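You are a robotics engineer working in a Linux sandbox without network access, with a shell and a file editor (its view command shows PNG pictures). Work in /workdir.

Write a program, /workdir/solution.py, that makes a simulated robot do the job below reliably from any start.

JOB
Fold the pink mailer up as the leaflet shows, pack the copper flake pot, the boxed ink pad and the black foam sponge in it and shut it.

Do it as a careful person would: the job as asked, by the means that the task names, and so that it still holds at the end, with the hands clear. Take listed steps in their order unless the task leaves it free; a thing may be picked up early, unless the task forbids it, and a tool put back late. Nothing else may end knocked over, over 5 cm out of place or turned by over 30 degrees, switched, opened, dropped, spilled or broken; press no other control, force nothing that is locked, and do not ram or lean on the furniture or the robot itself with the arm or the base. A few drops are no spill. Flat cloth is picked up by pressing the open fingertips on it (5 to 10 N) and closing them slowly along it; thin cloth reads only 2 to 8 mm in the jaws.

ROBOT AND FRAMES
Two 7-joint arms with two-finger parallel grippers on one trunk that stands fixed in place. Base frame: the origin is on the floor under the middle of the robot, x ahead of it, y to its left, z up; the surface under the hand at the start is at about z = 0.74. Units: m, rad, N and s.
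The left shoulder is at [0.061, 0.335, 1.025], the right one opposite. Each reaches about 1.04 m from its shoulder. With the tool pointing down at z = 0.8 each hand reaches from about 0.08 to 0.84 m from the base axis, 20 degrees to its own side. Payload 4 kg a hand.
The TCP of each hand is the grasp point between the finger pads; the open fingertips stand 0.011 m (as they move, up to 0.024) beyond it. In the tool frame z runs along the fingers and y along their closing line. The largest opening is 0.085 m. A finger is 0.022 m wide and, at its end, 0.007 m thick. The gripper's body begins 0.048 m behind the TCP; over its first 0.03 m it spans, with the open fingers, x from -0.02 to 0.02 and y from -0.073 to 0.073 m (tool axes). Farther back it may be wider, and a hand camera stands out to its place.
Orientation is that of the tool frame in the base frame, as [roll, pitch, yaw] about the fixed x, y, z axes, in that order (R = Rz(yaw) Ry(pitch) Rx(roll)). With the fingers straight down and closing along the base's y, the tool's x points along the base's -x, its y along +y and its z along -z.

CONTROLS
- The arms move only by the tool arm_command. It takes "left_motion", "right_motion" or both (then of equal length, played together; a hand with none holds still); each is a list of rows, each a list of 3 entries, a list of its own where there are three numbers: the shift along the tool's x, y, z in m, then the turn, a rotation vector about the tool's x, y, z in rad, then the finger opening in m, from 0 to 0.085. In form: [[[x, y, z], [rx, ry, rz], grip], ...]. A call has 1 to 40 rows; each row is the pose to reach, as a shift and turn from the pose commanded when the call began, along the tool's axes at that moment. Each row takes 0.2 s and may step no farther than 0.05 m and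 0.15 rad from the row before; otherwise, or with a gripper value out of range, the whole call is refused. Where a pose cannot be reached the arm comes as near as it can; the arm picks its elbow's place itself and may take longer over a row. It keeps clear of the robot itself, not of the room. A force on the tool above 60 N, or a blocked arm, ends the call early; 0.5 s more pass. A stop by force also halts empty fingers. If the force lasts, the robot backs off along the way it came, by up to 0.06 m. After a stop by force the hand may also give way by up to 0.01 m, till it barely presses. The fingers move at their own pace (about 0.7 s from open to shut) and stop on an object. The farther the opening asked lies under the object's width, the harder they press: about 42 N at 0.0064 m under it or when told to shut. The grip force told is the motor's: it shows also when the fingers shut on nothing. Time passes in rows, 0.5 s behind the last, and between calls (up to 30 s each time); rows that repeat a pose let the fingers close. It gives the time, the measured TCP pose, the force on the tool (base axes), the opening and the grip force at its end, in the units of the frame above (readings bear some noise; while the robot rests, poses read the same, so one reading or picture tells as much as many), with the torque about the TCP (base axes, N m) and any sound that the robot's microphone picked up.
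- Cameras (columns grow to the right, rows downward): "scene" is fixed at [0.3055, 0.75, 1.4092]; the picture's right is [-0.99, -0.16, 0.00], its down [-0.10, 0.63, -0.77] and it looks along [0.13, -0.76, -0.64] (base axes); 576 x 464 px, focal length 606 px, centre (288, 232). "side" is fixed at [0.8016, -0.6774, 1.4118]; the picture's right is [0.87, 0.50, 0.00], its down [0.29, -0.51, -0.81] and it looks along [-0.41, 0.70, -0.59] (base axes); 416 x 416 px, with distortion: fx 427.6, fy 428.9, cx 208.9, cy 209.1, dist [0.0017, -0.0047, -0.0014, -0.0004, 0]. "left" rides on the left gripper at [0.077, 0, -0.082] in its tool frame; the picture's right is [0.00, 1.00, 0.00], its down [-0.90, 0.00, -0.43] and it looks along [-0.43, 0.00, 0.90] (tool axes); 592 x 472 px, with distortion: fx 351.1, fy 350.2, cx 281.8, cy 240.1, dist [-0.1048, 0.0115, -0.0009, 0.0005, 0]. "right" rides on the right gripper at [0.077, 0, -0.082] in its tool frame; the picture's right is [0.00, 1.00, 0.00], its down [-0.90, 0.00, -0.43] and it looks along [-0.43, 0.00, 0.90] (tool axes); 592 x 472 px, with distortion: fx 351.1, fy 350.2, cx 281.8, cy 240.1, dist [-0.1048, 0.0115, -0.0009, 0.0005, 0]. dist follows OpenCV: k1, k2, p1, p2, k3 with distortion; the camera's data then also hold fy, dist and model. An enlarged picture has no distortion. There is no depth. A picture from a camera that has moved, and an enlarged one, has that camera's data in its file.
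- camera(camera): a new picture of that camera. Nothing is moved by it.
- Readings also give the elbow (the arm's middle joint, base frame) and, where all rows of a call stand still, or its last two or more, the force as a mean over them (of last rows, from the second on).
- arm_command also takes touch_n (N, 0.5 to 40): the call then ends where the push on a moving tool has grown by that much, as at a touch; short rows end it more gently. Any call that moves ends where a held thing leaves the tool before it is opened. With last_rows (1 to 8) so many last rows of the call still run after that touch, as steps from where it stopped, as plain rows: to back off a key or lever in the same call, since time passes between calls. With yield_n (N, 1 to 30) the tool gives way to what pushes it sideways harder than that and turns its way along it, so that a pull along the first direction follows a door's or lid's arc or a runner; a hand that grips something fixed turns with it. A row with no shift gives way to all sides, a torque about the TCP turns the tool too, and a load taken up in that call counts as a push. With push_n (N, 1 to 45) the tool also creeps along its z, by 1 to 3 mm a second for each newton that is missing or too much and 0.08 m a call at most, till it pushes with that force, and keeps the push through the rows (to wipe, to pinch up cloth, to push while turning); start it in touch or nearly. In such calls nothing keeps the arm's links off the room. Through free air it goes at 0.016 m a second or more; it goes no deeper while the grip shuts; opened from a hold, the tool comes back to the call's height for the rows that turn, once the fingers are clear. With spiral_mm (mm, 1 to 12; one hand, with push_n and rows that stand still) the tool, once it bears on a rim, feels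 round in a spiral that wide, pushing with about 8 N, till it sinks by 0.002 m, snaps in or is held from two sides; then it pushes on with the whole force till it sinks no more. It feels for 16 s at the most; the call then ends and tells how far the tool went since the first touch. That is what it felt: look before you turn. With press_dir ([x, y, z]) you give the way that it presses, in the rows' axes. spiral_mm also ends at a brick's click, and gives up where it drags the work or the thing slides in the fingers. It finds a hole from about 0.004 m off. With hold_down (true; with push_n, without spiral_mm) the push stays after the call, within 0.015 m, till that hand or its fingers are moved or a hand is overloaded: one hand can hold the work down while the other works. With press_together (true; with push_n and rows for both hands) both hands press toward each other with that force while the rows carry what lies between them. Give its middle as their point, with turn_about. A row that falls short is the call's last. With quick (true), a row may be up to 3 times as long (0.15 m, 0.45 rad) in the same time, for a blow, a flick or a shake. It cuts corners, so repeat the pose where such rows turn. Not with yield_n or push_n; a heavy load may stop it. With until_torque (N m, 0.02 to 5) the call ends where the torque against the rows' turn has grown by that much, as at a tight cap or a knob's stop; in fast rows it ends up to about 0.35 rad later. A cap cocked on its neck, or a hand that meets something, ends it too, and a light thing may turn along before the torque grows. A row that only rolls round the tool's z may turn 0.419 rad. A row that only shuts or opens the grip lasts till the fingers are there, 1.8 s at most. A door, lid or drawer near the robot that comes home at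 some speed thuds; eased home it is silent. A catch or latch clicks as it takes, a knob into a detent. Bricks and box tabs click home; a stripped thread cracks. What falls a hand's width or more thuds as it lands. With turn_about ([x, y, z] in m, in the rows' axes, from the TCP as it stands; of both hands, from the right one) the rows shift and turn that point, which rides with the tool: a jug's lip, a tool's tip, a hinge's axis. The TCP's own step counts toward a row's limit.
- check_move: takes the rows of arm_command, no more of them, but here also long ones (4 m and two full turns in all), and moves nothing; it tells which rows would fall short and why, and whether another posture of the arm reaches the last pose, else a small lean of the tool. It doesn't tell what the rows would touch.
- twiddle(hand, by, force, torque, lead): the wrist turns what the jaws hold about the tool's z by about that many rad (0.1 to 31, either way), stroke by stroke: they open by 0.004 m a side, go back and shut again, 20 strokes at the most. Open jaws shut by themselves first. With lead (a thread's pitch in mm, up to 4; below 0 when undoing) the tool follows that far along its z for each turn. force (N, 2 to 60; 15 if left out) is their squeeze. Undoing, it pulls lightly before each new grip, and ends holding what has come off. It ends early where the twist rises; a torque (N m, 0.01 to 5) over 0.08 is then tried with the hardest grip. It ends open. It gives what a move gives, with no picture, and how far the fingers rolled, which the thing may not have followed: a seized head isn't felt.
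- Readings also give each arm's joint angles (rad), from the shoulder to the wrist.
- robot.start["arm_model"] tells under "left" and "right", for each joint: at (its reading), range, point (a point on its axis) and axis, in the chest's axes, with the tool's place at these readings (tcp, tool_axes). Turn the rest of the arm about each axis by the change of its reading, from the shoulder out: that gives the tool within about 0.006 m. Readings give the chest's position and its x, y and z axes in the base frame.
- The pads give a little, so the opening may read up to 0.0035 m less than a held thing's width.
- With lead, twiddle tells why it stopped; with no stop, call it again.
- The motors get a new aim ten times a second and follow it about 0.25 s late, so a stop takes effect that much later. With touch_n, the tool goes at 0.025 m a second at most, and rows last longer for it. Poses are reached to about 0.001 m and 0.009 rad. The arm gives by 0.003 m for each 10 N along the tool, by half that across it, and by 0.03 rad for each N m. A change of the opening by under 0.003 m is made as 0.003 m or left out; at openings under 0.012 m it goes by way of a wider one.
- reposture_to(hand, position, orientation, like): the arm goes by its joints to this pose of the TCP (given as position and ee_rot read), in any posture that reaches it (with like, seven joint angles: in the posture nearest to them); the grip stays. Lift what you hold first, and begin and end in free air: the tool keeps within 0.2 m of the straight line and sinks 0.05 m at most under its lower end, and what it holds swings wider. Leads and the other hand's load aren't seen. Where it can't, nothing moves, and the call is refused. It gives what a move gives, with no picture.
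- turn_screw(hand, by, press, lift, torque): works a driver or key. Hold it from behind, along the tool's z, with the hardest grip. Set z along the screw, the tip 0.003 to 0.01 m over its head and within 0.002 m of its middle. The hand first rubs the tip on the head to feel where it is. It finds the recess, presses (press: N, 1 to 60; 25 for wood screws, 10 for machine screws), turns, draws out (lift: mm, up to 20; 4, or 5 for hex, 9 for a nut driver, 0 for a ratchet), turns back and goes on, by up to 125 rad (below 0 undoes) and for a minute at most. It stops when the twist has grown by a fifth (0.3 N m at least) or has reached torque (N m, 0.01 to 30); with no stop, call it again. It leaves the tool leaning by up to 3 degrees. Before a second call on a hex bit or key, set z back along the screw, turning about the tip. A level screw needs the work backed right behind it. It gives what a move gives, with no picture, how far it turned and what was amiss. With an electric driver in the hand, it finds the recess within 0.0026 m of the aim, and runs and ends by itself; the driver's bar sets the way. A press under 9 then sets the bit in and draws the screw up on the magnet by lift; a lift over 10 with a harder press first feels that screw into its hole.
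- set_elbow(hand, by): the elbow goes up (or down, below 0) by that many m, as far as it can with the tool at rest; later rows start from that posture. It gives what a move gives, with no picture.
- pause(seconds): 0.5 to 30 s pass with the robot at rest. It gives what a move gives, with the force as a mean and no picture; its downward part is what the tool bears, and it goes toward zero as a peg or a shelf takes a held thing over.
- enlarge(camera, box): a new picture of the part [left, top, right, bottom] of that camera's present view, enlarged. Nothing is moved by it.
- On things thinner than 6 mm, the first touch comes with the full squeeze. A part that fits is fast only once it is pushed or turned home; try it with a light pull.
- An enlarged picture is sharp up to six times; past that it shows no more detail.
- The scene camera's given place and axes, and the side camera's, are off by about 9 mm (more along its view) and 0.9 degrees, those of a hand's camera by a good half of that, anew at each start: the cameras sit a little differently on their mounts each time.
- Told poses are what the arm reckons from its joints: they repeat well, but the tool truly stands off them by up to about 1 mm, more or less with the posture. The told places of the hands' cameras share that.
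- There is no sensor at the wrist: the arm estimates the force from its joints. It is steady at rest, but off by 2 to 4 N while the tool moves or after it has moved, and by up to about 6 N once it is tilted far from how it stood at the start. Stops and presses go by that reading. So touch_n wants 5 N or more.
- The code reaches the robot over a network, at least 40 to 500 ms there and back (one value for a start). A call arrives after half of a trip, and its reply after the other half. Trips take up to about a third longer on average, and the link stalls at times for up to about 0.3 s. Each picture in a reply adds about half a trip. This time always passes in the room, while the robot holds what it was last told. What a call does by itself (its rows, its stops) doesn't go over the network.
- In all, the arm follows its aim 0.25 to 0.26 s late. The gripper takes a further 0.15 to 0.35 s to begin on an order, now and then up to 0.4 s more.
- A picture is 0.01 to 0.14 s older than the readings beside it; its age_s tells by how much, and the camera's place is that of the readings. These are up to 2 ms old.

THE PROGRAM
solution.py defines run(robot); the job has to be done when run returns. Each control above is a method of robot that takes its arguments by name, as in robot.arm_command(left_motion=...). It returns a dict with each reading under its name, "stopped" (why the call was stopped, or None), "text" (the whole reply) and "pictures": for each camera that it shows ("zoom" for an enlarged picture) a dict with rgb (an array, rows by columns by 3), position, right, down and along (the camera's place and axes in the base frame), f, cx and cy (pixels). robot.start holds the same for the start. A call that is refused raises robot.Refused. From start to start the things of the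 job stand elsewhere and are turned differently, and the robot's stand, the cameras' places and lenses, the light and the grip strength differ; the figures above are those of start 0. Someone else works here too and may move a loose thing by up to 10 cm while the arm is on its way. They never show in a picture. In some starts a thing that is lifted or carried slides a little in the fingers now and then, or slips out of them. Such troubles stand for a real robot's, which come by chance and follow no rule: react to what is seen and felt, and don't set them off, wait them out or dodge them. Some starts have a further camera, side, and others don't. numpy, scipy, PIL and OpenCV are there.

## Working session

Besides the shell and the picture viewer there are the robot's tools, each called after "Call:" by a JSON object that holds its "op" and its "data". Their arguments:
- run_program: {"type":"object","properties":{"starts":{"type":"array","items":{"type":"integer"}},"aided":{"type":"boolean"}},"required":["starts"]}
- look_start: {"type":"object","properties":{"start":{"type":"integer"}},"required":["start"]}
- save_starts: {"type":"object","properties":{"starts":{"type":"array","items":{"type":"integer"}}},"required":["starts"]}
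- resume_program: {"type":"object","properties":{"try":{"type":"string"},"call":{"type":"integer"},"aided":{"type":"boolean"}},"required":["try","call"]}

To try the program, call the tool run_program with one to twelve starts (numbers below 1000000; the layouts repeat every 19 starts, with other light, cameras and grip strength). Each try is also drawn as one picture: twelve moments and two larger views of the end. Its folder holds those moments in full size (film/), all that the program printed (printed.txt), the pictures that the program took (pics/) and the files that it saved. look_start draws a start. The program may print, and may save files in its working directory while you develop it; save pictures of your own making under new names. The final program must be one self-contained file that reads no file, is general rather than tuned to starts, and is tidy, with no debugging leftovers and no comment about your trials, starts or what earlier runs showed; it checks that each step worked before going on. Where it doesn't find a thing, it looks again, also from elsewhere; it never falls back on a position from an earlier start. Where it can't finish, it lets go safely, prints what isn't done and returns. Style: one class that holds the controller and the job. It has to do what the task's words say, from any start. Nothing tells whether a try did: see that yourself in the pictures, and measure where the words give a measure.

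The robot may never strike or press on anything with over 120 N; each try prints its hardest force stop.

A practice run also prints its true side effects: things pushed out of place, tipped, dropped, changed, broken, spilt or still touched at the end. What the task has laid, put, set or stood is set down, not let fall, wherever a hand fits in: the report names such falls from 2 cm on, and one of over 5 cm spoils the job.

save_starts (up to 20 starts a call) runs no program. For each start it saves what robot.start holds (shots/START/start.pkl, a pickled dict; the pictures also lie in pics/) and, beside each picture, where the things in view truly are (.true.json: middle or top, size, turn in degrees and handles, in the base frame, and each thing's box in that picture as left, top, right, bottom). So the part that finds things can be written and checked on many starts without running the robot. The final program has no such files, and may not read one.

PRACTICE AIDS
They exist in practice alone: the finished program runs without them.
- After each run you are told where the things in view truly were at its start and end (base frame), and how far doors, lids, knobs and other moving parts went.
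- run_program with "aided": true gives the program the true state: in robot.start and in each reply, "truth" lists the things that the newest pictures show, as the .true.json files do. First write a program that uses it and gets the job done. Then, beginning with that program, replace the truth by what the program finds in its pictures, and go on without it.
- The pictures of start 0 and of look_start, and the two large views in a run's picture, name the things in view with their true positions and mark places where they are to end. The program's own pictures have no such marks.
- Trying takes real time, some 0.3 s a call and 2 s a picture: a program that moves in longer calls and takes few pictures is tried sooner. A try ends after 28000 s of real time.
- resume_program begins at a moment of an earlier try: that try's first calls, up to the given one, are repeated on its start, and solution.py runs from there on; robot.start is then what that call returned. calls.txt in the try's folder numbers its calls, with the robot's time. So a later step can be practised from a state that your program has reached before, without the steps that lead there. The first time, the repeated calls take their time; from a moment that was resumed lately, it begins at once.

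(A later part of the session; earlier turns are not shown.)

View /workdir/runs/027_start8/sheet0.jpg

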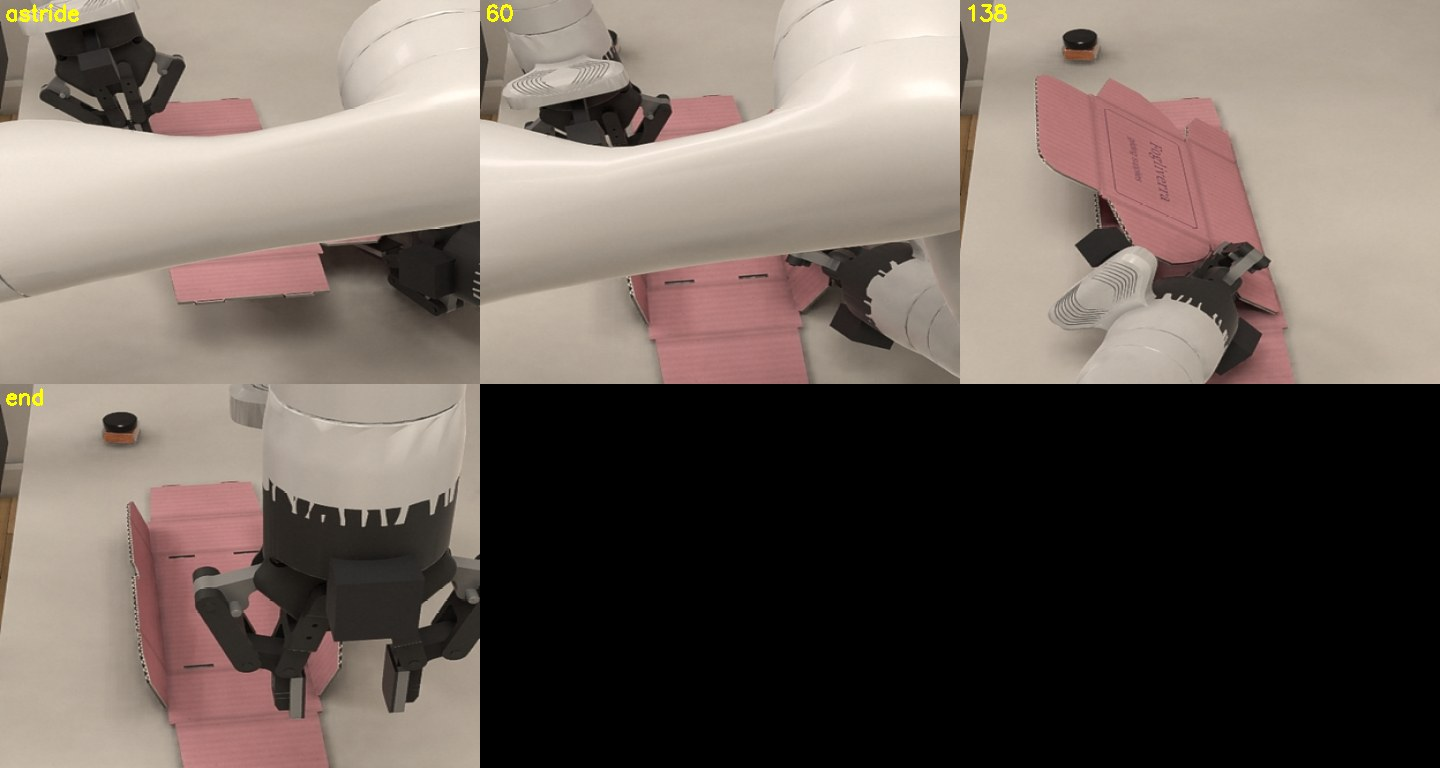

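```bash
cd /workdir; ls dev tmp runs; cat dev/core.py
```

```text
dev:
core.py
dbg.py
e1.py
e2.py
e3.py
e4.py
e5.py
e6.py
e7.py
geo.py
lib.py
mk.sh
mk2.sh
st.py
x1.py
x2.py

runs:
002_start8
003_start8
004_start8
005_start8
006_start8
007_start8
008_start8
009_start8
010_start8
011_start8
012_start8
013_start8
014_start8
015_start8
016_start8
017_start8
018_start8
019_start8
020_start8
021_start8
022_start8
023_start8
024_start8
025_start8
026_start8
027_start8

tmp:
a1.py
a2.py
a3.py
corr8.npy
h1.png
h2.png
r1.py
r2.py
rect.png
rect_raw.png
s1.png
s2.png
import cv2
import numpy as np
from scipy.spatial.transform import Rotation

A = np.array
DOWN = np.diag([-1.0, 1.0, -1.0])
LEFT, RIGHT = 1, -1
HAND = {LEFT: "left", RIGHT: "right"}
OPEN = 0.085
CARD = 0.003


def rot(axis, degrees):
    return Rotation.from_euler(axis, degrees, degrees=True).as_matrix()


def blank_panels():
    """The mailer's panels: name -> (parent, hinge point, hinge axis, outline).

    Coordinates are those of the flat blank: u runs from the middle of the base
    toward the lid, v to the left. A positive turn about the axis folds inward.
    """
    def oblong(u0, u1, v0, v1):
        return [(u0, v0), (u1, v0), (u1, v1), (u0, v1)]

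    tuck = [(229.5, 77.5), (270, 77.5), (282, 71), (286.5, 59)]
    panels = {
        "base": (None, (0, 0), (0, 1), oblong(-56.5, 56.5, -93.5, 93.5)),
        "front": ("base", (-56.5, 0), (0, 1), oblong(-120, -56.5, -90, 90)),
        "back": ("base", (56.5, 0), (0, -1), oblong(56.5, 120, -90, 90)),
        "lid": ("back", (120, 0), (0, -1), oblong(120, 229.5, -82, 82)),
        "tuck": ("lid", (229.5, 0), (0, -1), tuck + [(u, -v) for u, v in tuck[::-1]]),
    }
    ear = [(117.5, 90), (115.5, 119), (102, 142.5), (63, 142.5), (60, 139), (60, 90)]
    wing = [(123, 82), (126, 94), (132, 105), (141, 117), (152, 127), (168, 136.5),
            (204, 136.5), (223, 82)]
    for s in HAND:
        for name, parent, hinge, outline in (
                ("front ear", "front", 90, [(-u, v) for u, v in ear]),
                ("back ear", "back", 90, ear),
                ("outer", "base", 93.5, oblong(-58, 58, 93.5, 157)),
                ("top", ("outer", s), 157, oblong(-54, 54, 157, 163.3)),
                ("inner", ("top", s), 163.3, [(-54, 163.3), (54, 163.3), (51.5, 224), (-51.5, 224)]),
                ("wing", "lid", 82, wing)):
            panels[name, s] = (parent, (0, s * hinge), (s, 0), [(u, s * v) for u, v in outline])
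    return {name: (parent, A([*point, 1.5]) / 1000, A([*axis, 0.0]), A(outline) / 1000)
            for name, (parent, point, axis, outline) in panels.items()}


PANELS = blank_panels()


def panel_frame(name, folds):
    """Turn and shift that carry a panel from the flat blank to its folded place."""
    parent, point, axis, _ = PANELS[name]
    if parent is None:
        return np.eye(3), np.zeros(3)
    turn, shift = panel_frame(parent, folds)
    own = cv2.Rodrigues(axis * np.radians(folds.get(name, 0.0)))[0]
    return turn @ own, shift + turn @ (point - own @ point)


def tool(s, yaw, out=0.0, back=0.0):
    """Fingers down, spun by yaw, the hand leaning to side s and toward the lid."""
    return rot("x", -s * out) @ rot("y", back) @ rot("z", s * yaw) @ DOWN


def finger_length(grip):
    """How far the fingertips stand beyond the TCP."""
    return float(np.interp(grip, [0, 0.02, 0.04, 0.055, 0.07, 0.085],
                           [0.024, 0.024, 0.0224, 0.0199, 0.016, 0.0108]))


def finger_reach(turn, grip, way):
    """How far the fingertips' foremost corner stands out from their middle along way."""
    x, y, z = turn.T @ way
    return 0.011 * abs(x) + max((grip / 2 + 0.004) * abs(y), (grip / 2 + 0.0067) * abs(y) - 0.001 * z)


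class Job:
    def __init__(self, robot):
        self.robot = robot
        self.reply = robot.start
        self.aim = {s: (*self.measured(s), float(np.clip(self.opening(s), 0, OPEN))) for s in HAND}
        self.origin = A([0.45, 0.0, 0.74])
        self.axes = np.eye(3)

    # ---- arms

    def measured(self, s):
        angles = self.reply[HAND[s] + "_ee_rot"]
        return A(self.reply[HAND[s] + "_position"]), Rotation.from_euler("xyz", angles).as_matrix()

    def opening(self, s):
        return self.reply[HAND[s] + "_opening"]

    @staticmethod
    def swing_and_spin(s, turn):
        """Split an orientation into its lean and a spin within the wrist's range."""
        axis = np.cross([0, 0, -1.0], turn[:, 2])
        size = np.linalg.norm(axis)
        swing = axis * (np.arctan2(size, -turn[2, 2]) / size if size > 1e-9 else 0)
        flat = cv2.Rodrigues(swing)[0].T @ turn @ DOWN
        spin = np.degrees(np.arctan2(flat[1, 0], flat[0, 0]))
        return swing, s * ((s * spin + 45) % 360 - 45)

    def rows(self, s, stops, step, pace=0.12):
        """Poses from the present aim through the stops, at most step and pace apart."""
        poses, last = [], self.aim[s]
        for stop in stops:
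            (swing0, spin0), (swing1, spin1) = (self.swing_and_spin(s, p[1]) for p in (last, stop))
            angle = np.linalg.norm(swing1 - swing0) + np.radians(abs(spin1 - spin0))
            count = int(max(np.linalg.norm(stop[0] - last[0]) / step, angle / pace)) + 1
            for k in np.arange(1, count + 1) / count:
                turn = cv2.Rodrigues(swing0 + k * (swing1 - swing0))[0] @ rot("z", spin0 + k * (spin1 - spin0)) @ DOWN
                poses.append((last[0] + k * (stop[0] - last[0]), turn, stop[2]))
            last = stop
        return poses

    def move(self, stops, step=0.04, pace=0.12, **options):
        """Lead each hand through its stops. Tells whether the move ran to its end."""
        paths = {s: self.rows(s, own, step, pace) for s, own in stops.items()}
        length = max(map(len, paths.values()))
        for first in range(0, length, 40):
            motions = {}
            for s, path in paths.items():
                part = (path + path[-1:] * length)[first:min(length, first + 40)]
                place, turn, _ = self.aim[s]
                motions[HAND[s] + "_motion"] = [
                    [(turn.T @ (p - place)).tolist(), Rotation.from_matrix(turn.T @ r).as_rotvec().tolist(), float(g)]
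                    for p, r, g in part]
                self.aim[s] = part[-1]
            self.reply = self.robot.arm_command(**motions, **options)
            if self.reply["stopped"] or "out of reach" in self.reply["text"]:
                for s in HAND if self.reply["stopped"] else paths:
                    self.aim[s] = (*self.measured(s), self.aim[s][2])
                return False
        return True

    def go(self, s, *stops, **options):
        return self.move({s: stops}, **options)

    def grip(self, s, grip):
        return self.go(s, *[(*self.aim[s][:2], grip)] * 4)

    # ---- poses, given in the mailer's frame

    def at(self, tip, turn, grip, offset=(0, 0, 0)):
        """The pose that puts the middle of the fingertips (plus offset, in tool axes) at tip."""
        turn = self.axes @ turn
        return self.origin + self.axes @ A(tip, float) - turn @ (A(offset) + [0, 0, finger_length(grip)]), turn, grip

    def against(self, point, way, turn, grip):
        """The pose in which the fingertips, pushing along way, just reach point."""
        way = A(way, float)
        return self.at(A(point) - way * finger_reach(turn, grip, way), turn, grip)

    def behind(self, panel, uv, folds, turn, grip=0.0, gap=0.0):
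        """The fingertips on the outer face of a panel, at its flat coordinates uv."""
        frame, shift = panel_frame(panel, folds)
        return self.against(frame @ [*uv, -gap] + shift, frame[:, 2], turn, grip)

    def astride(self, s, panel, uv, folds, slant, grip, gap=0.0, flip=1):
        """The fingertips either side of a wall at uv, come from its free edge and slant degrees from side s."""
        _, _, axis, _ = PANELS[panel]
        frame, shift = panel_frame(panel, folds)
        outward = np.cross([0, 0, 1.0], axis)
        z = -np.cos(np.radians(slant)) * outward - np.sin(np.radians(slant)) * A([0, s, 0])
        y = A([0, 0, -flip * s * axis[1]])
        return self.at(frame @ (A([*uv, CARD / 2]) - gap * z) + shift, frame @ np.c_[np.cross(y, z), y, z], grip)

    @staticmethod
    def raised(pose, height):
        return pose[0] + [0, 0, height], pose[1], pose[2]

    @staticmethod
    def drawn_back(pose, distance):
        return pose[0] - distance * pose[1][:, 2], pose[1], pose[2]
```

```bash
cd /workdir; cat dev/st.py dev/dbg.py dev/x1.py dev/mk2.sh; tail -15 runs/027_start8/calls.txt
```

```text
    # ---- folds

    def park(self, *sides):
        """Hands straight up, then out to their own sides."""
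        self.move({s: [self.raised(self.aim[s], max(0.0, 1.0 - self.aim[s][0][2])),
                       (A([0.42, s * 0.36, 1.02]), tool(s, 90), self.aim[s][2])] for s in sides})

    def settle_arms(self):
        for s in HAND:
            self.go(s, (A([0.42, s * 0.36, 1.05]), *self.aim[s][1:]))
            turn = tool(s, 90)
            self.reply = self.robot.reposture_to(
                hand=HAND[s], position=[0.42, s * 0.36, 1.05], orientation=Rotation.from_matrix(turn).as_euler("xyz").tolist(),
                like=[0.0, 0.25, 0.0, 1.6, 0.0, 1.3, 1.5])
            self.aim[s] = (A([0.42, s * 0.36, 1.05]), turn, self.aim[s][2])

    def force(self, s):
        return A(self.reply[HAND[s] + "_wrist_force"])

    def bear_down(self, s, newtons):
        """Lower a hand that is in touch until it presses with about that force."""
        for _ in range(4):
            missing = newtons - self.force(s)[2]
            if missing < 3:
                break
            self.go(s, self.raised(self.aim[s], -min(missing / 2800, 0.012)), step=0.006)

    def hold_down(self, s, uv, turn, newtons, grip=OPEN):
        pose = self.against([*uv, CARD], [0, 0, -1], turn, grip)
        self.go(s, self.raised(pose, 0.16), self.raised(pose, 0.005))
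        self.go(s, self.raised(pose, -0.008), step=0.006)
        self.bear_down(s, newtons)

    def ease_off(self, s):
        """Take the load off a pressing hand, then lift it."""
        pose = (*self.measured(s), self.aim[s][2])
        self.go(s, self.raised(pose, 0.005), step=0.01)
        self.go(s, self.raised(pose, 0.02))

    def lift_front_edge(self, s):
        turn = tool(s, 90, back=3)
        def tip(angle, radius, height=-0.0015):
            a = np.radians(angle)
            return self.at([-0.0632 - radius * np.cos(a), s * 0.035, height + radius * np.sin(a)], turn, 0.0)
        self.go(s, tip(0, 0.07, 0.12), tip(0, 0.07, 0.006))
        self.go(s, tip(0, 0.07), tip(0, 0.048), step=0.004); self.rep('pre')
        self.go(s, *[tip(a, 0.048) for a in range(5, 56, 10)], step=0.004); self.rep('up'); self.truth('up',set=False)
        self.go(s, tip(55, 0.07), tip(40, 0.1), step=0.02)

    def raise_front(self, s, to):
        turn = tool(s, 90, back=-25)
        floor = [self.against([u, s * 0.035, z], [0, 0, -1], turn, 0.0) for u, z in ((-0.14, 0.04), (-0.135, 0.0005), (-0.112, 0.0005))]
        arc = [self.behind("front", (-0.107, s * 0.035), {"front": a}, turn) for a in np.linspace(20, to, 10)]
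        self.go(s, *floor, *arc, step=0.015)
        return arc

    def pinch_front(self, s, v, angle, slant=0.0):
        """Take the front wall by its faces, as a handle."""
        def pose(fold, grip, gap=0.0):
            return self.astride(s, "front", (-0.085, v), {"front": fold}, slant, grip, gap)
        self.go(s, self.raised(pose(angle, 0.04, 0.06), 0.1), pose(angle, 0.04, 0.06), pose(angle, 0.04))
        self.go(s, *[pose(angle, 0.0)] * 4)
        return pose

    def rolled(self, pose, s, degrees):
        """A pose carried round the blank's edge on side s, which lifts the other side."""
        turn = self.axes @ rot("x", -s * degrees) @ self.axes.T
        pivot = self.origin + self.axes @ [0, s * 0.145, 0]
        return pivot + turn @ (pose[0] - pivot), turn @ pose[1], pose[2]

    def let_go(self, s, grip=0.04, distance=0.06):
        self.grip(s, grip)
        self.go(s, self.drawn_back(self.aim[s], distance))

    def raise_back(self, s):
        """Side s folds the back wall up; the other hand holds the front wall at first."""
        def pose(fold, grip, gap=0.0, roll=0.0):
            return self.rolled(self.astride(s, "back", (0.1, s * 0.082), {"back": fold}, 62, grip, gap), -s, roll)
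        level = self.aim[-s]
        ready = pose(0, 0.05, 0.08, 17)
        self.move({-s: [self.rolled(level, -s, 17)], s: [self.raised(ready, 0.1)]})
        self.go(s, ready, pose(0, 0.05, 0, 17)); self.see('astride',set=False); self.joints(s)
        self.grip(s, 0.0); self.rep('pinch')
        for fold, roll in ((15, 17), (30, 11), (45, 5), (60, 0)):
            self.move({s: [pose(fold, 0.0, 0, roll)], -s: [self.rolled(level, -s, roll)]}, pace=0.07)
        self.rep('60'); self.see('60',set=False)
        self.let_go(-s); self.park(-s)
        self.go(s, *[pose(a, 0.0) for a in np.linspace(70, 138, 8)]); self.rep('top',s); self.joints(s); self.see('138',set=False)
        self.go(s, *[pose(a, 0.0) for a in np.linspace(130, 78, 6)])
        self.let_go(s, distance=0.08)

import pickle
from PIL import Image
SHORT={'front wall':'F','back wall':'B','lid':'lid','tuck flap':'tuck','left lid wing':'Lw','right lid wing':'Rw','left front ear':'Lfe','right front ear':'Rfe','left back ear':'Lbe','right back ear':'Rbe','left outer wall':'Lo','left wall top':'Lt','left inner wall':'Li','right outer wall':'Ro','right wall top':'Rt','right inner wall':'Ri'}
KEY={'F':'front','B':'back','lid':'lid','tuck':'tuck'}
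for _S,_s in(('L',1),('R',-1)):
    for _a,_b in(('w','wing'),('fe','front ear'),('be','back ear'),('o','outer'),('t','top'),('i','inner')): KEY[_S+_a]=(_b,_s)
def f3(v,k=1000): return '['+' '.join('%.1f'%(x*k) for x in v)+']'
class _R:
    def __init__(s,r): s._r=r; s.start=r.start; s.Refused=r.Refused; s.n=0; s.T={}; s.fresh={}
    def __getattr__(s,k):
        f=getattr(s._r,k)
        def g(**kw):
            r=f(**kw); s.n+=1
            s.fresh={t['name']:t for t in r.get('truth') or []}; s.T.update(s.fresh)
            for l in r['text'].split('\n'):
                if any(w in l for w in('sound','heard','out of reach','short','keeps clear','stopped')): print('   >>',s.n,l[:200])
            return r
        return g
class Dev(Job):
    def __init__(s,robot):
        r=_R(robot)
        if 'left_position' not in r.start: r.start=r.pause(seconds=0.5)
        Job.__init__(s,r); s.shots=[]; s.cams={}; s.folds={}
    def truth(s,tag='',cams=('scene','side'),set=True,size=0.2,q=(0.02,0,0.05),show=None):
        T={}
        for cam in cams:
            if cam==show:
                if cam not in s.cams: s.cams[cam]=s.robot.camera(camera=cam)['pictures'][cam]; T.update(s.robot.fresh)
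                if 'pink mailer' in T and set: s.origin=A([*T['pink mailer']['centre'][:2],0.74])
                c=s.cams[cam]; d=s.origin+s.axes@A(q)-c['position']; z=d@c['along']; x=c['cx']+c['f']*(d@c['right'])/z; y=c['cy']+c['f']*(d@c['down'])/z; w=c['f']*size/z
                H,Wd=c['rgb'].shape[:2]
                r=s.robot.enlarge(camera=cam,box=[int(max(0,x-w)),int(max(0,y-w*.8)),int(min(Wd,x+w)),int(min(H,y+w*.8))]); im=r['pictures']['zoom']['rgb']
                im=cv2.resize(np.ascontiguousarray(im),(480,384),interpolation=cv2.INTER_AREA); cv2.putText(im,tag,(5,20),0,0.7,(255,255,0),2); s.shots.append(im)
            else: s.robot.camera(camera=cam)
            T.update(s.robot.fresh)
        an={SHORT[k[12:]]:t['now'] for k,t in T.items() if 'now' in t and k[12:] in SHORT}
        s.folds.update({KEY[k]:v for k,v in an.items()})
        m=T.get('pink mailer')
        if m and set: s.origin=A([*m['centre'][:2],0.74]); s.axes=rot('z',m['yaw']+90)
        print('  #%d'%s.robot.n,tag,' '.join('%s=%.0f'%kv for kv in sorted(an.items()) if abs(kv[1])>0.7),(m['centre'],m['yaw']+90,m['tilt']) if m else '')
    def see(s,tag,cam='side',**kw): s.truth(tag,show=cam,**kw)
    def where(s,h):
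        p,R=s.measured(h); return s.axes.T@(p+R@A([0,0,finger_length(s.aim[h][2])])-s.origin)
    def rep(s,tag,*hs):
        print(tag,'#%d t=%.0f'%(s.robot.n,s.reply['clock']),*['%s %s e%s F%s g%.1f'%(HAND[k][0],f3(s.where(k)),f3(s.axes.T@(s.measured(k)[0]-s.aim[k][0])),f3(s.axes.T@A(s.reply[HAND[k]+'_wrist_force']),1),s.opening(k)*1000) for k in hs or HAND])
    def joints(s,h): print(HAND[h],np.degrees(s.reply[HAND[h]+'_joint angles']).round())
    def sheet(s):
        for k in range(0,len(s.shots),12):
            S=s.shots[k:k+12]; c=min(len(S),4 if len(S)>6 else 3); Wd=np.zeros((384*((len(S)+c-1)//c),480*c,3),np.uint8)
            for j,im in enumerate(S): Wd[j//c*384:j//c*384+384,j%c*480:j%c*480+480]=im
            Image.fromarray(Wd).save('sheet%d.jpg'%(k//12),quality=88)
def run(robot):
    b=Dev(robot)
    try: exp(b)
    finally: b.sheet()
def exp(b):
    b.aim[LEFT]=(*b.aim[LEFT][:2],0.0)
    b.truth('start'); s=RIGHT
    b.raise_back(s); b.park(s); b.see('end')
#!/bin/bash
cd /workdir; cat dev/core.py dev/st.py dev/dbg.py dev/$1.py > solution.py; python3 -m py_compile solution.py
45 85.8 s arm_command
46 86.1 s camera
47 86.8 s enlarge
48 89.3 s arm_command
49 90.6 s arm_command
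50 95.0 s arm_command
51 99.2 s arm_command
52 99.7 s camera
53 100.3 s enlarge
54 103.8 s arm_command
55 106.9 s arm_command
56 108.2 s arm_command
57 112.2 s arm_command
58 112.5 s camera
59 113.1 s enlarge
```

```bash
cd /workdir; cat dev/geo.py; cat tmp/r2.py
```

```text
"""offline tools: arm IK, hand + mailer models, clearance, drawing"""
import numpy as np,pickle,cv2
from scipy.spatial.transform import Rotation as Rot
from scipy.spatial import cKDTree
from PIL import Image
A=np.array; D=np.diag([-1.,1,-1])
def rx(a): return Rot.from_euler('x',a,degrees=True).as_matrix()
def ry(a): return Rot.from_euler('y',a,degrees=True).as_matrix()
def rz(a): return Rot.from_euler('z',a,degrees=True).as_matrix()
_s=pickle.load(open('/workdir/shots/8/start.pkl','rb')); AM=_s['arm_model']; CH=A(_s['chest position'])
def rod(a,t):
    K=A([[0,-a[2],a[1]],[a[2],0,-a[0]],[-a[1],a[0],0]]); return np.eye(3)+np.sin(t)*K+(1-np.cos(t))*K@K
def fk(h,q):
    m=AM[h]; R=np.eye(3); t=CH.copy(); P=[];X=[]
    for i in range(7):
        p=A(m['point'][i]); a=A(m['axis'][i]); a=a/np.linalg.norm(a); P.append(R@p+t); X.append(R@a)
        Ri=rod(a,q[i]-m['at'][i]); t=t+R@(p-Ri@p); R=R@Ri
    return R@A(m['tcp'])+t,R@A(m['tool_axes']).T,A(P),A(X)
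LIM=A(AM['left']['range'])
def ik(h,q,p,R,n=30,null=0.1):
    q=A(q,float); mid=LIM.mean(1); half=(LIM[:,1]-LIM[:,0])/2
    for it in range(n):
        pc,Rc,P,X=fk(h,q); e=np.r_[p-pc,0.3*Rot.from_matrix(R@Rc.T).as_rotvec()]
        J=np.vstack([np.cross(X,pc-P).T,0.3*X.T]); Ji=J.T@np.linalg.inv(J@J.T+1e-4*np.eye(6))
        s=(q-mid)/half; dq=Ji@e+((np.eye(7)-Ji@J)@(-null*s**7) if it<n-4 else 0)
        dq*=min(1,0.2/np.abs(dq).max()); q=np.clip(q+dq,LIM[:,0],LIM[:,1])
    pc,Rc,P,X=fk(h,q)
    return q,np.linalg.norm(p-pc)+0.3*Rot.from_matrix(R@Rc.T).magnitude()
def tip(g): return float(np.interp(g,[0,.02,.04,.055,.07,.085],[.024,.024,.0224,.0199,.016,.0108]))
def boxpts(lo,hi,d=3.):
    g=[np.linspace(a,b,max(2,int(abs(b-a)/d)+2)) for a,b in zip(lo,hi)]; G=np.stack(np.meshgrid(*g,indexing='ij'),-1)
    m=np.ones(G.shape[:3],bool); m[1:-1,1:-1,1:-1]=False; return G[m]
def bar(a,b,r,w):
    a=A(a,float);b=A(b,float);L=np.linalg.norm(b-a); t=(b-a)/L; n=A([-t[1],t[0]]); B=boxpts((-w,-r*.7,-r),(w,L+r*.7,r),4)
    yz=a+B[:,1:2]*t+B[:,2:3]*n; return np.c_[B[:,0],yz]
_H={}
def hand(g):
    """dict part -> points in tool frame (m)"""
    k=round(g*1000)
    if k in _H: return _H[k]
    h=k/2; t=tip(g)*1000; J=A([7.8+h,t-44.9]); an=np.arctan2(J[1]+77,J[0]-12.7)-np.arctan2(43,37.6)
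    K=A([30.6,-83.6])+A([[np.cos(an),-np.sin(an)],[np.sin(an),np.cos(an)]])@A([31.5,-4]); M=J+A([17.8,-6.5])
    tipb=np.vstack([boxpts((-11,h,t-37.5),(11,h+4,t),2.5),boxpts((-11,h+4,t-37.5),(11,h+6.7,t-1),2.5),boxpts((-7.5,h+6.7,t-40),(7.5,h+13,t-7))])
    link=np.vstack([bar((12.7,-77),J,6,19),bar(J,M,6,12),bar(M,K,6,12.5),bar((30.6,-83.6),K,6,6)])
    a=np.linspace(0,2*np.pi,40); cyl=A([[37.5*np.cos(x),37.5*np.sin(x),z] for x in a for z in np.arange(-310,-102,8)])
    body=np.vstack([cyl,boxpts((-15,-22,-70),(15,22,-50),4),boxpts((-16,-42,-103),(16,42,-70),5),boxpts((-53,-18,-121),(-31,18,-85),5),boxpts((35,-45,-165),(77,45,-137),6)])
    cam=np.vstack([boxpts((-12.5,-18,-12.5),(12.5,18,12.5),4)@ry(-25).T+A([80,0,-99]),boxpts((38,-8,-124),(68,8,-108),6)])
    m=A([1,-1,1]); _H[k]={'fing+':tipb/1e3,'fing-':tipb*m/1e3,'link':np.vstack([link,link*m])/1e3,'body':body/1e3,'cam':cam/1e3}
    return _H[k]
def rect(u0,u1,v0,v1): return [(u0,v0),(u1,v0),(u1,v1),(u0,v1)]
PAN={'base':(None,None,rect(-56.5,56.5,-93.5,93.5)),
 'F':('base',('u',-56.5,-1),rect(-120,-56.5,-90,90)),'B':('base',('u',56.5,1),rect(56.5,120,-90,90)),
 'lid':('B',('u',120,1),rect(120,229.5,-82,82)),'tuck':('lid',('u',229.5,1),[(229.5,-77.5),(270,-77.5),(282,-71),(286.5,-59),(286.5,59),(282,71),(270,77.5),(229.5,77.5)])}
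for S,s in(('L',1),('R',-1)):
    m=lambda P,k=1:[(u*k,v*s) for u,v in P]
    ear=[(117.5,90),(115.5,119),(102,142.5),(63,142.5),(60,139),(60,90)]
    PAN[S+'fe']=('F',('v',90*s,s),m(ear,-1)); PAN[S+'be']=('B',('v',90*s,s),m(ear))
    PAN[S+'o']=('base',('v',93.5*s,s),m(rect(-58,58,93.5,157))); PAN[S+'t']=(S+'o',('v',157*s,s),m(rect(-54,54,157,163.3)))
    PAN[S+'i']=(S+'t',('v',163.3*s,s),m([(-54,163.3),(54,163.3),(51.5,224),(-51.5,224)]))
    PAN[S+'w']=('lid',('v',82*s,s),m([(123,82),(126,94),(132,105),(141,117),(152,127),(168,136.5),(204,136.5),(223,82)]))
def frames(a):
    """panel -> (R,t): flat box coords (m; mid plane z=.0015) -> box coords"""
    F={'base':(np.eye(3),np.zeros(3))}
    for n,(par,hg,_) in PAN.items():
        if par is None: continue
        R0,t0=F[par]; th=a.get(n,0)
        if hg[0]=='u': R=ry(-th*hg[2]); p=A([hg[1]/1e3,0,0.0015])
        else: R=rx(th*hg[2]); p=A([0,hg[1]/1e3,0.0015])
        F[n]=(R0@R,t0+R0@(p-R@p))
    return F
def pdist(P,poly):
    poly=A(poly)/1e3; a=poly; e=np.roll(poly,-1,0)-poly; d=P[:,None,:2]-a; t=np.clip((d*e).sum(-1)/(e*e).sum(-1),0,1)
    dd=np.linalg.norm(d-t[...,None]*e,axis=-1).min(1); cr=e[:,0]*d[...,1]-e[:,1]*d[...,0]; ins=(cr>0).all(1)|(cr<0).all(1)
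    dz=np.abs(P[:,2]-0.0015)-0.0015
    return np.where(ins,dz,np.hypot(dd,np.maximum(dz,0)))
def clear(poses,a,lim=0.008):
    """poses: {hand:(tcp,R,g)} in box frame; returns list of near pairs"""
    F=frames(a); out=[]; allp={}
    for h,(p,R,g) in poses.items():
        H={k:v@R.T+p for k,v in hand(g).items()}; allp[h]=np.vstack(list(H.values()))
        for k,P in H.items():
            if P[:,2].min()<lim: out.append((h[0]+':'+k,'table',P[:,2].min()))
            for n,(Rn,tn) in F.items():
                Q=(P-tn)@Rn; Q=Q[np.abs(Q[:,2])<lim+0.003]
                if len(Q):
                    d=pdist(Q,PAN[n][2]).min()
                    if d<lim: out.append((h[0]+':'+k,n,d))
    s=' '.join('%s-%s %.0f'%(x,y,d*1e3) for x,y,d in out)
    if len(allp)==2: s+=' | hands %.0f'%(cKDTree(allp['left']).query(allp['right'])[0].min()*1e3)
    return s
def draw(poses,a,views=((0,90),(90,0),(0,0)),size=420,span=0.5,c=(0.03,0,0.08)):
    F=frames(a); ims=[]
    for az,el in views:
        fw=rz(az)@ry(el)@A([1,0,0]); rt=rz(az)@A([0,-1,0]); dn=np.cross(fw,rt); im=np.full((size,size,3),255,np.uint8)
        px=lambda P:np.c_[(P-c)@rt,(P-c)@dn]*size/span+size/2
        for h,(p,R,g) in poses.items():
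            for k,v in hand(g).items():
                X=px(v@R.T+p).astype(int); X=X[(X>=0).all(1)&(X<size).all(1)]; im[X[:,1],X[:,0]]=(0,0,200) if h=='left' else (0,130,0)
        for n,(R,t) in F.items():
            P=np.c_[A(PAN[n][2])/1e3,np.full(len(PAN[n][2]),0.0015)]@R.T+t; cv2.polylines(im,[px(P).astype(np.int32)],True,(220,0,60),1,cv2.LINE_AA)
        ims.append(im)
    return np.hstack(ims)
def T(q,R,g,off=(0,0,0)): return (A(q,float)-R@(A([0,0,tip(g)])+A(off)),R,g)
Q0={'left':[0.07,0.48,-0.46,1.32,0.21,1.39,2.62],'right':[0.07,0.48,-0.46,1.32,0.21,1.39,2.62]}
def reach(h,path,o,q=None,verbose=False):
    """follow box-frame path (dense); returns worst error and joint ranges"""
    q=A(Q0[h] if q is None else q); worst=0; Q=[]; p0,R0=fk(h,q)[:2]
    for p,R,g in path:
        p=p+o; w=Rot.from_matrix(R0.T@R).as_rotvec(); n=int(max(np.linalg.norm(p-p0)/0.05,np.linalg.norm(w)/0.15))+1
        for k in range(1,n+1): q,e=ik(h,q,p0+(p-p0)*k/n,R0@Rot.from_rotvec(w*k/n).as_matrix(),8 if k<n else 20)
        p0,R0=p,R; worst=max(worst,e); Q.append(q)
        if verbose: print(np.degrees(q).round(),round(e,3))
    return worst,A(Q)
import sys; sys.path[:0]=['/workdir','/workdir/dev']; import solution as S; from geo import *
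np.set_printoptions(suppress=True,linewidth=160)
class J(S.Job):
    def __init__(s): s.origin=np.zeros(3); s.axes=np.eye(3)
j=J(); s=-1
def pose(fold, grip, gap=0.0, roll=0.0): return j.rolled(j.astride(s, "back", (0.1, s * 0.082), {"back": fold}, 62, grip, gap), -s, roll)
print(clear({'right':pose(138,0.003)},{'B':138,'F':78},0.015)); print(clear({'right':pose(60,0.003)},{'B':60,'F':78},0.015))
print('low',min((v@pose(0,.05,0,17)[1].T+pose(0,.05,0,17)[0])[:,2].min() for v in hand(0.05).values()))
for x,hd in((0.36,0),(0.42,0),(0.48,0),(0.48,-12),(0.52,-15)):
    j.origin=A([x,0,0.74]); j.axes=rz(hd)
    r=pose(0,0.05,0.08,17)
    P=[(A([.42,-.36,1.02]),rz(-90)@D,0),j.raised(r,0.1),r,pose(0,0,0,17),pose(30,0,0,11),pose(60,0),pose(100,0),pose(138,0)]
    e,Q=reach('right',P,np.zeros(3),q=[0,.25,0,1.6,0,1.3,1.5]); print(x,hd,'%.3f'%e,np.degrees(Q[2]).round(),np.degrees(Q[-1]).round())
```

View /workdir/runs/027_start8/sheet0.jpg

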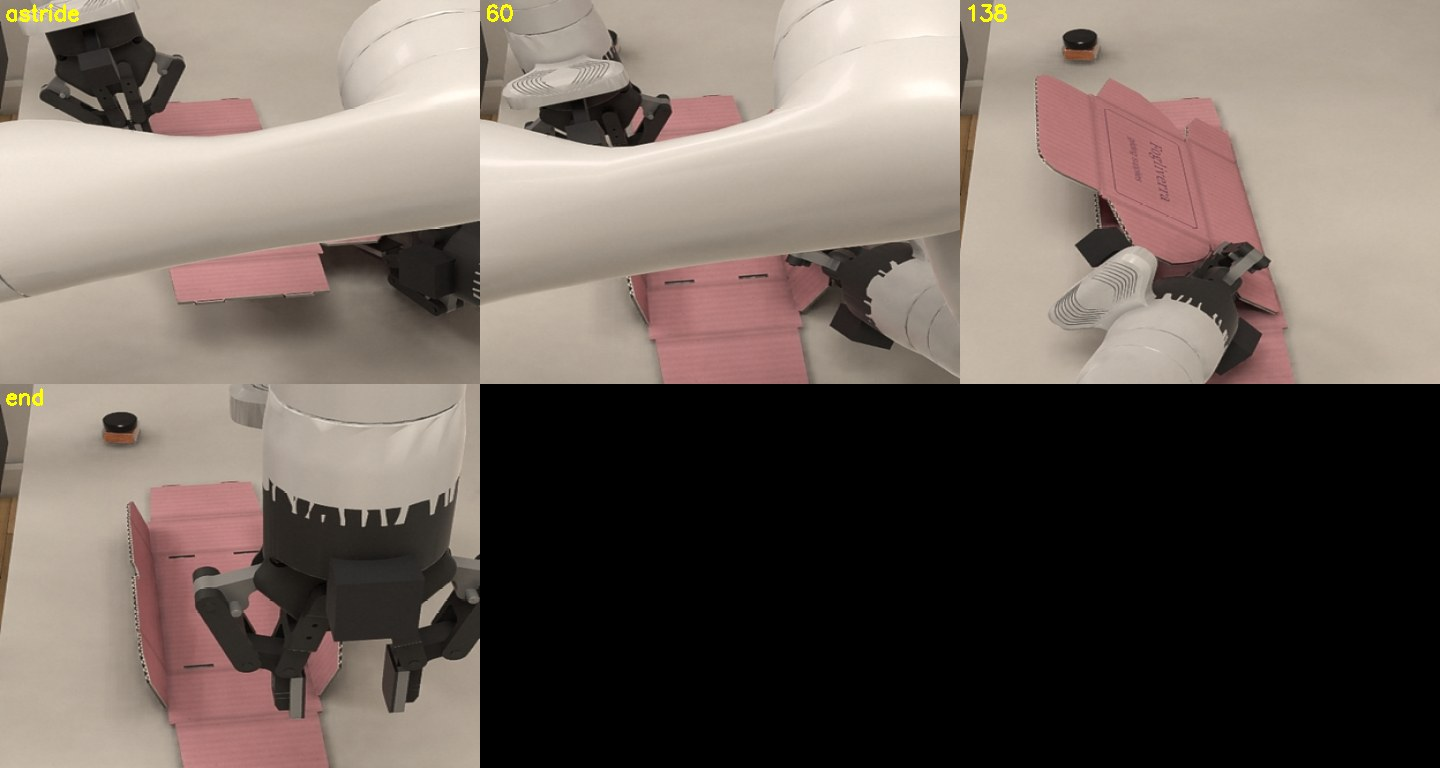

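```bash
cd /workdir; python3 -c "
import json
t=json.load(open('shots/8/pics/'+sorted(__import__('os').listdir('shots/8/pics'))[-1])) if 0 else None
import glob
f=sorted(glob.glob('shots/8/pics/*scene.true.json'))[0]
for x in json.load(open(f)) if isinstance(json.load(open(f)),list) else json.load(open(f)).items(): print(str(x)[:260])
"
```

```text
('time_s', 0.0)
('things', [{'name': 'pink mailer', 'centre': [0.376, 0.015, 0.741], 'size': [0.186, 0.113, 0.003], 'yaw': -89.0, 'tilt': 0, 'foot_top_z': [0.74, 0.743], 'box': [282, 213, 372, 287]}, {'name': 'copper flake pot', 'centre': [0.301, 0.36, 0.756], 'size': [0.038,
```

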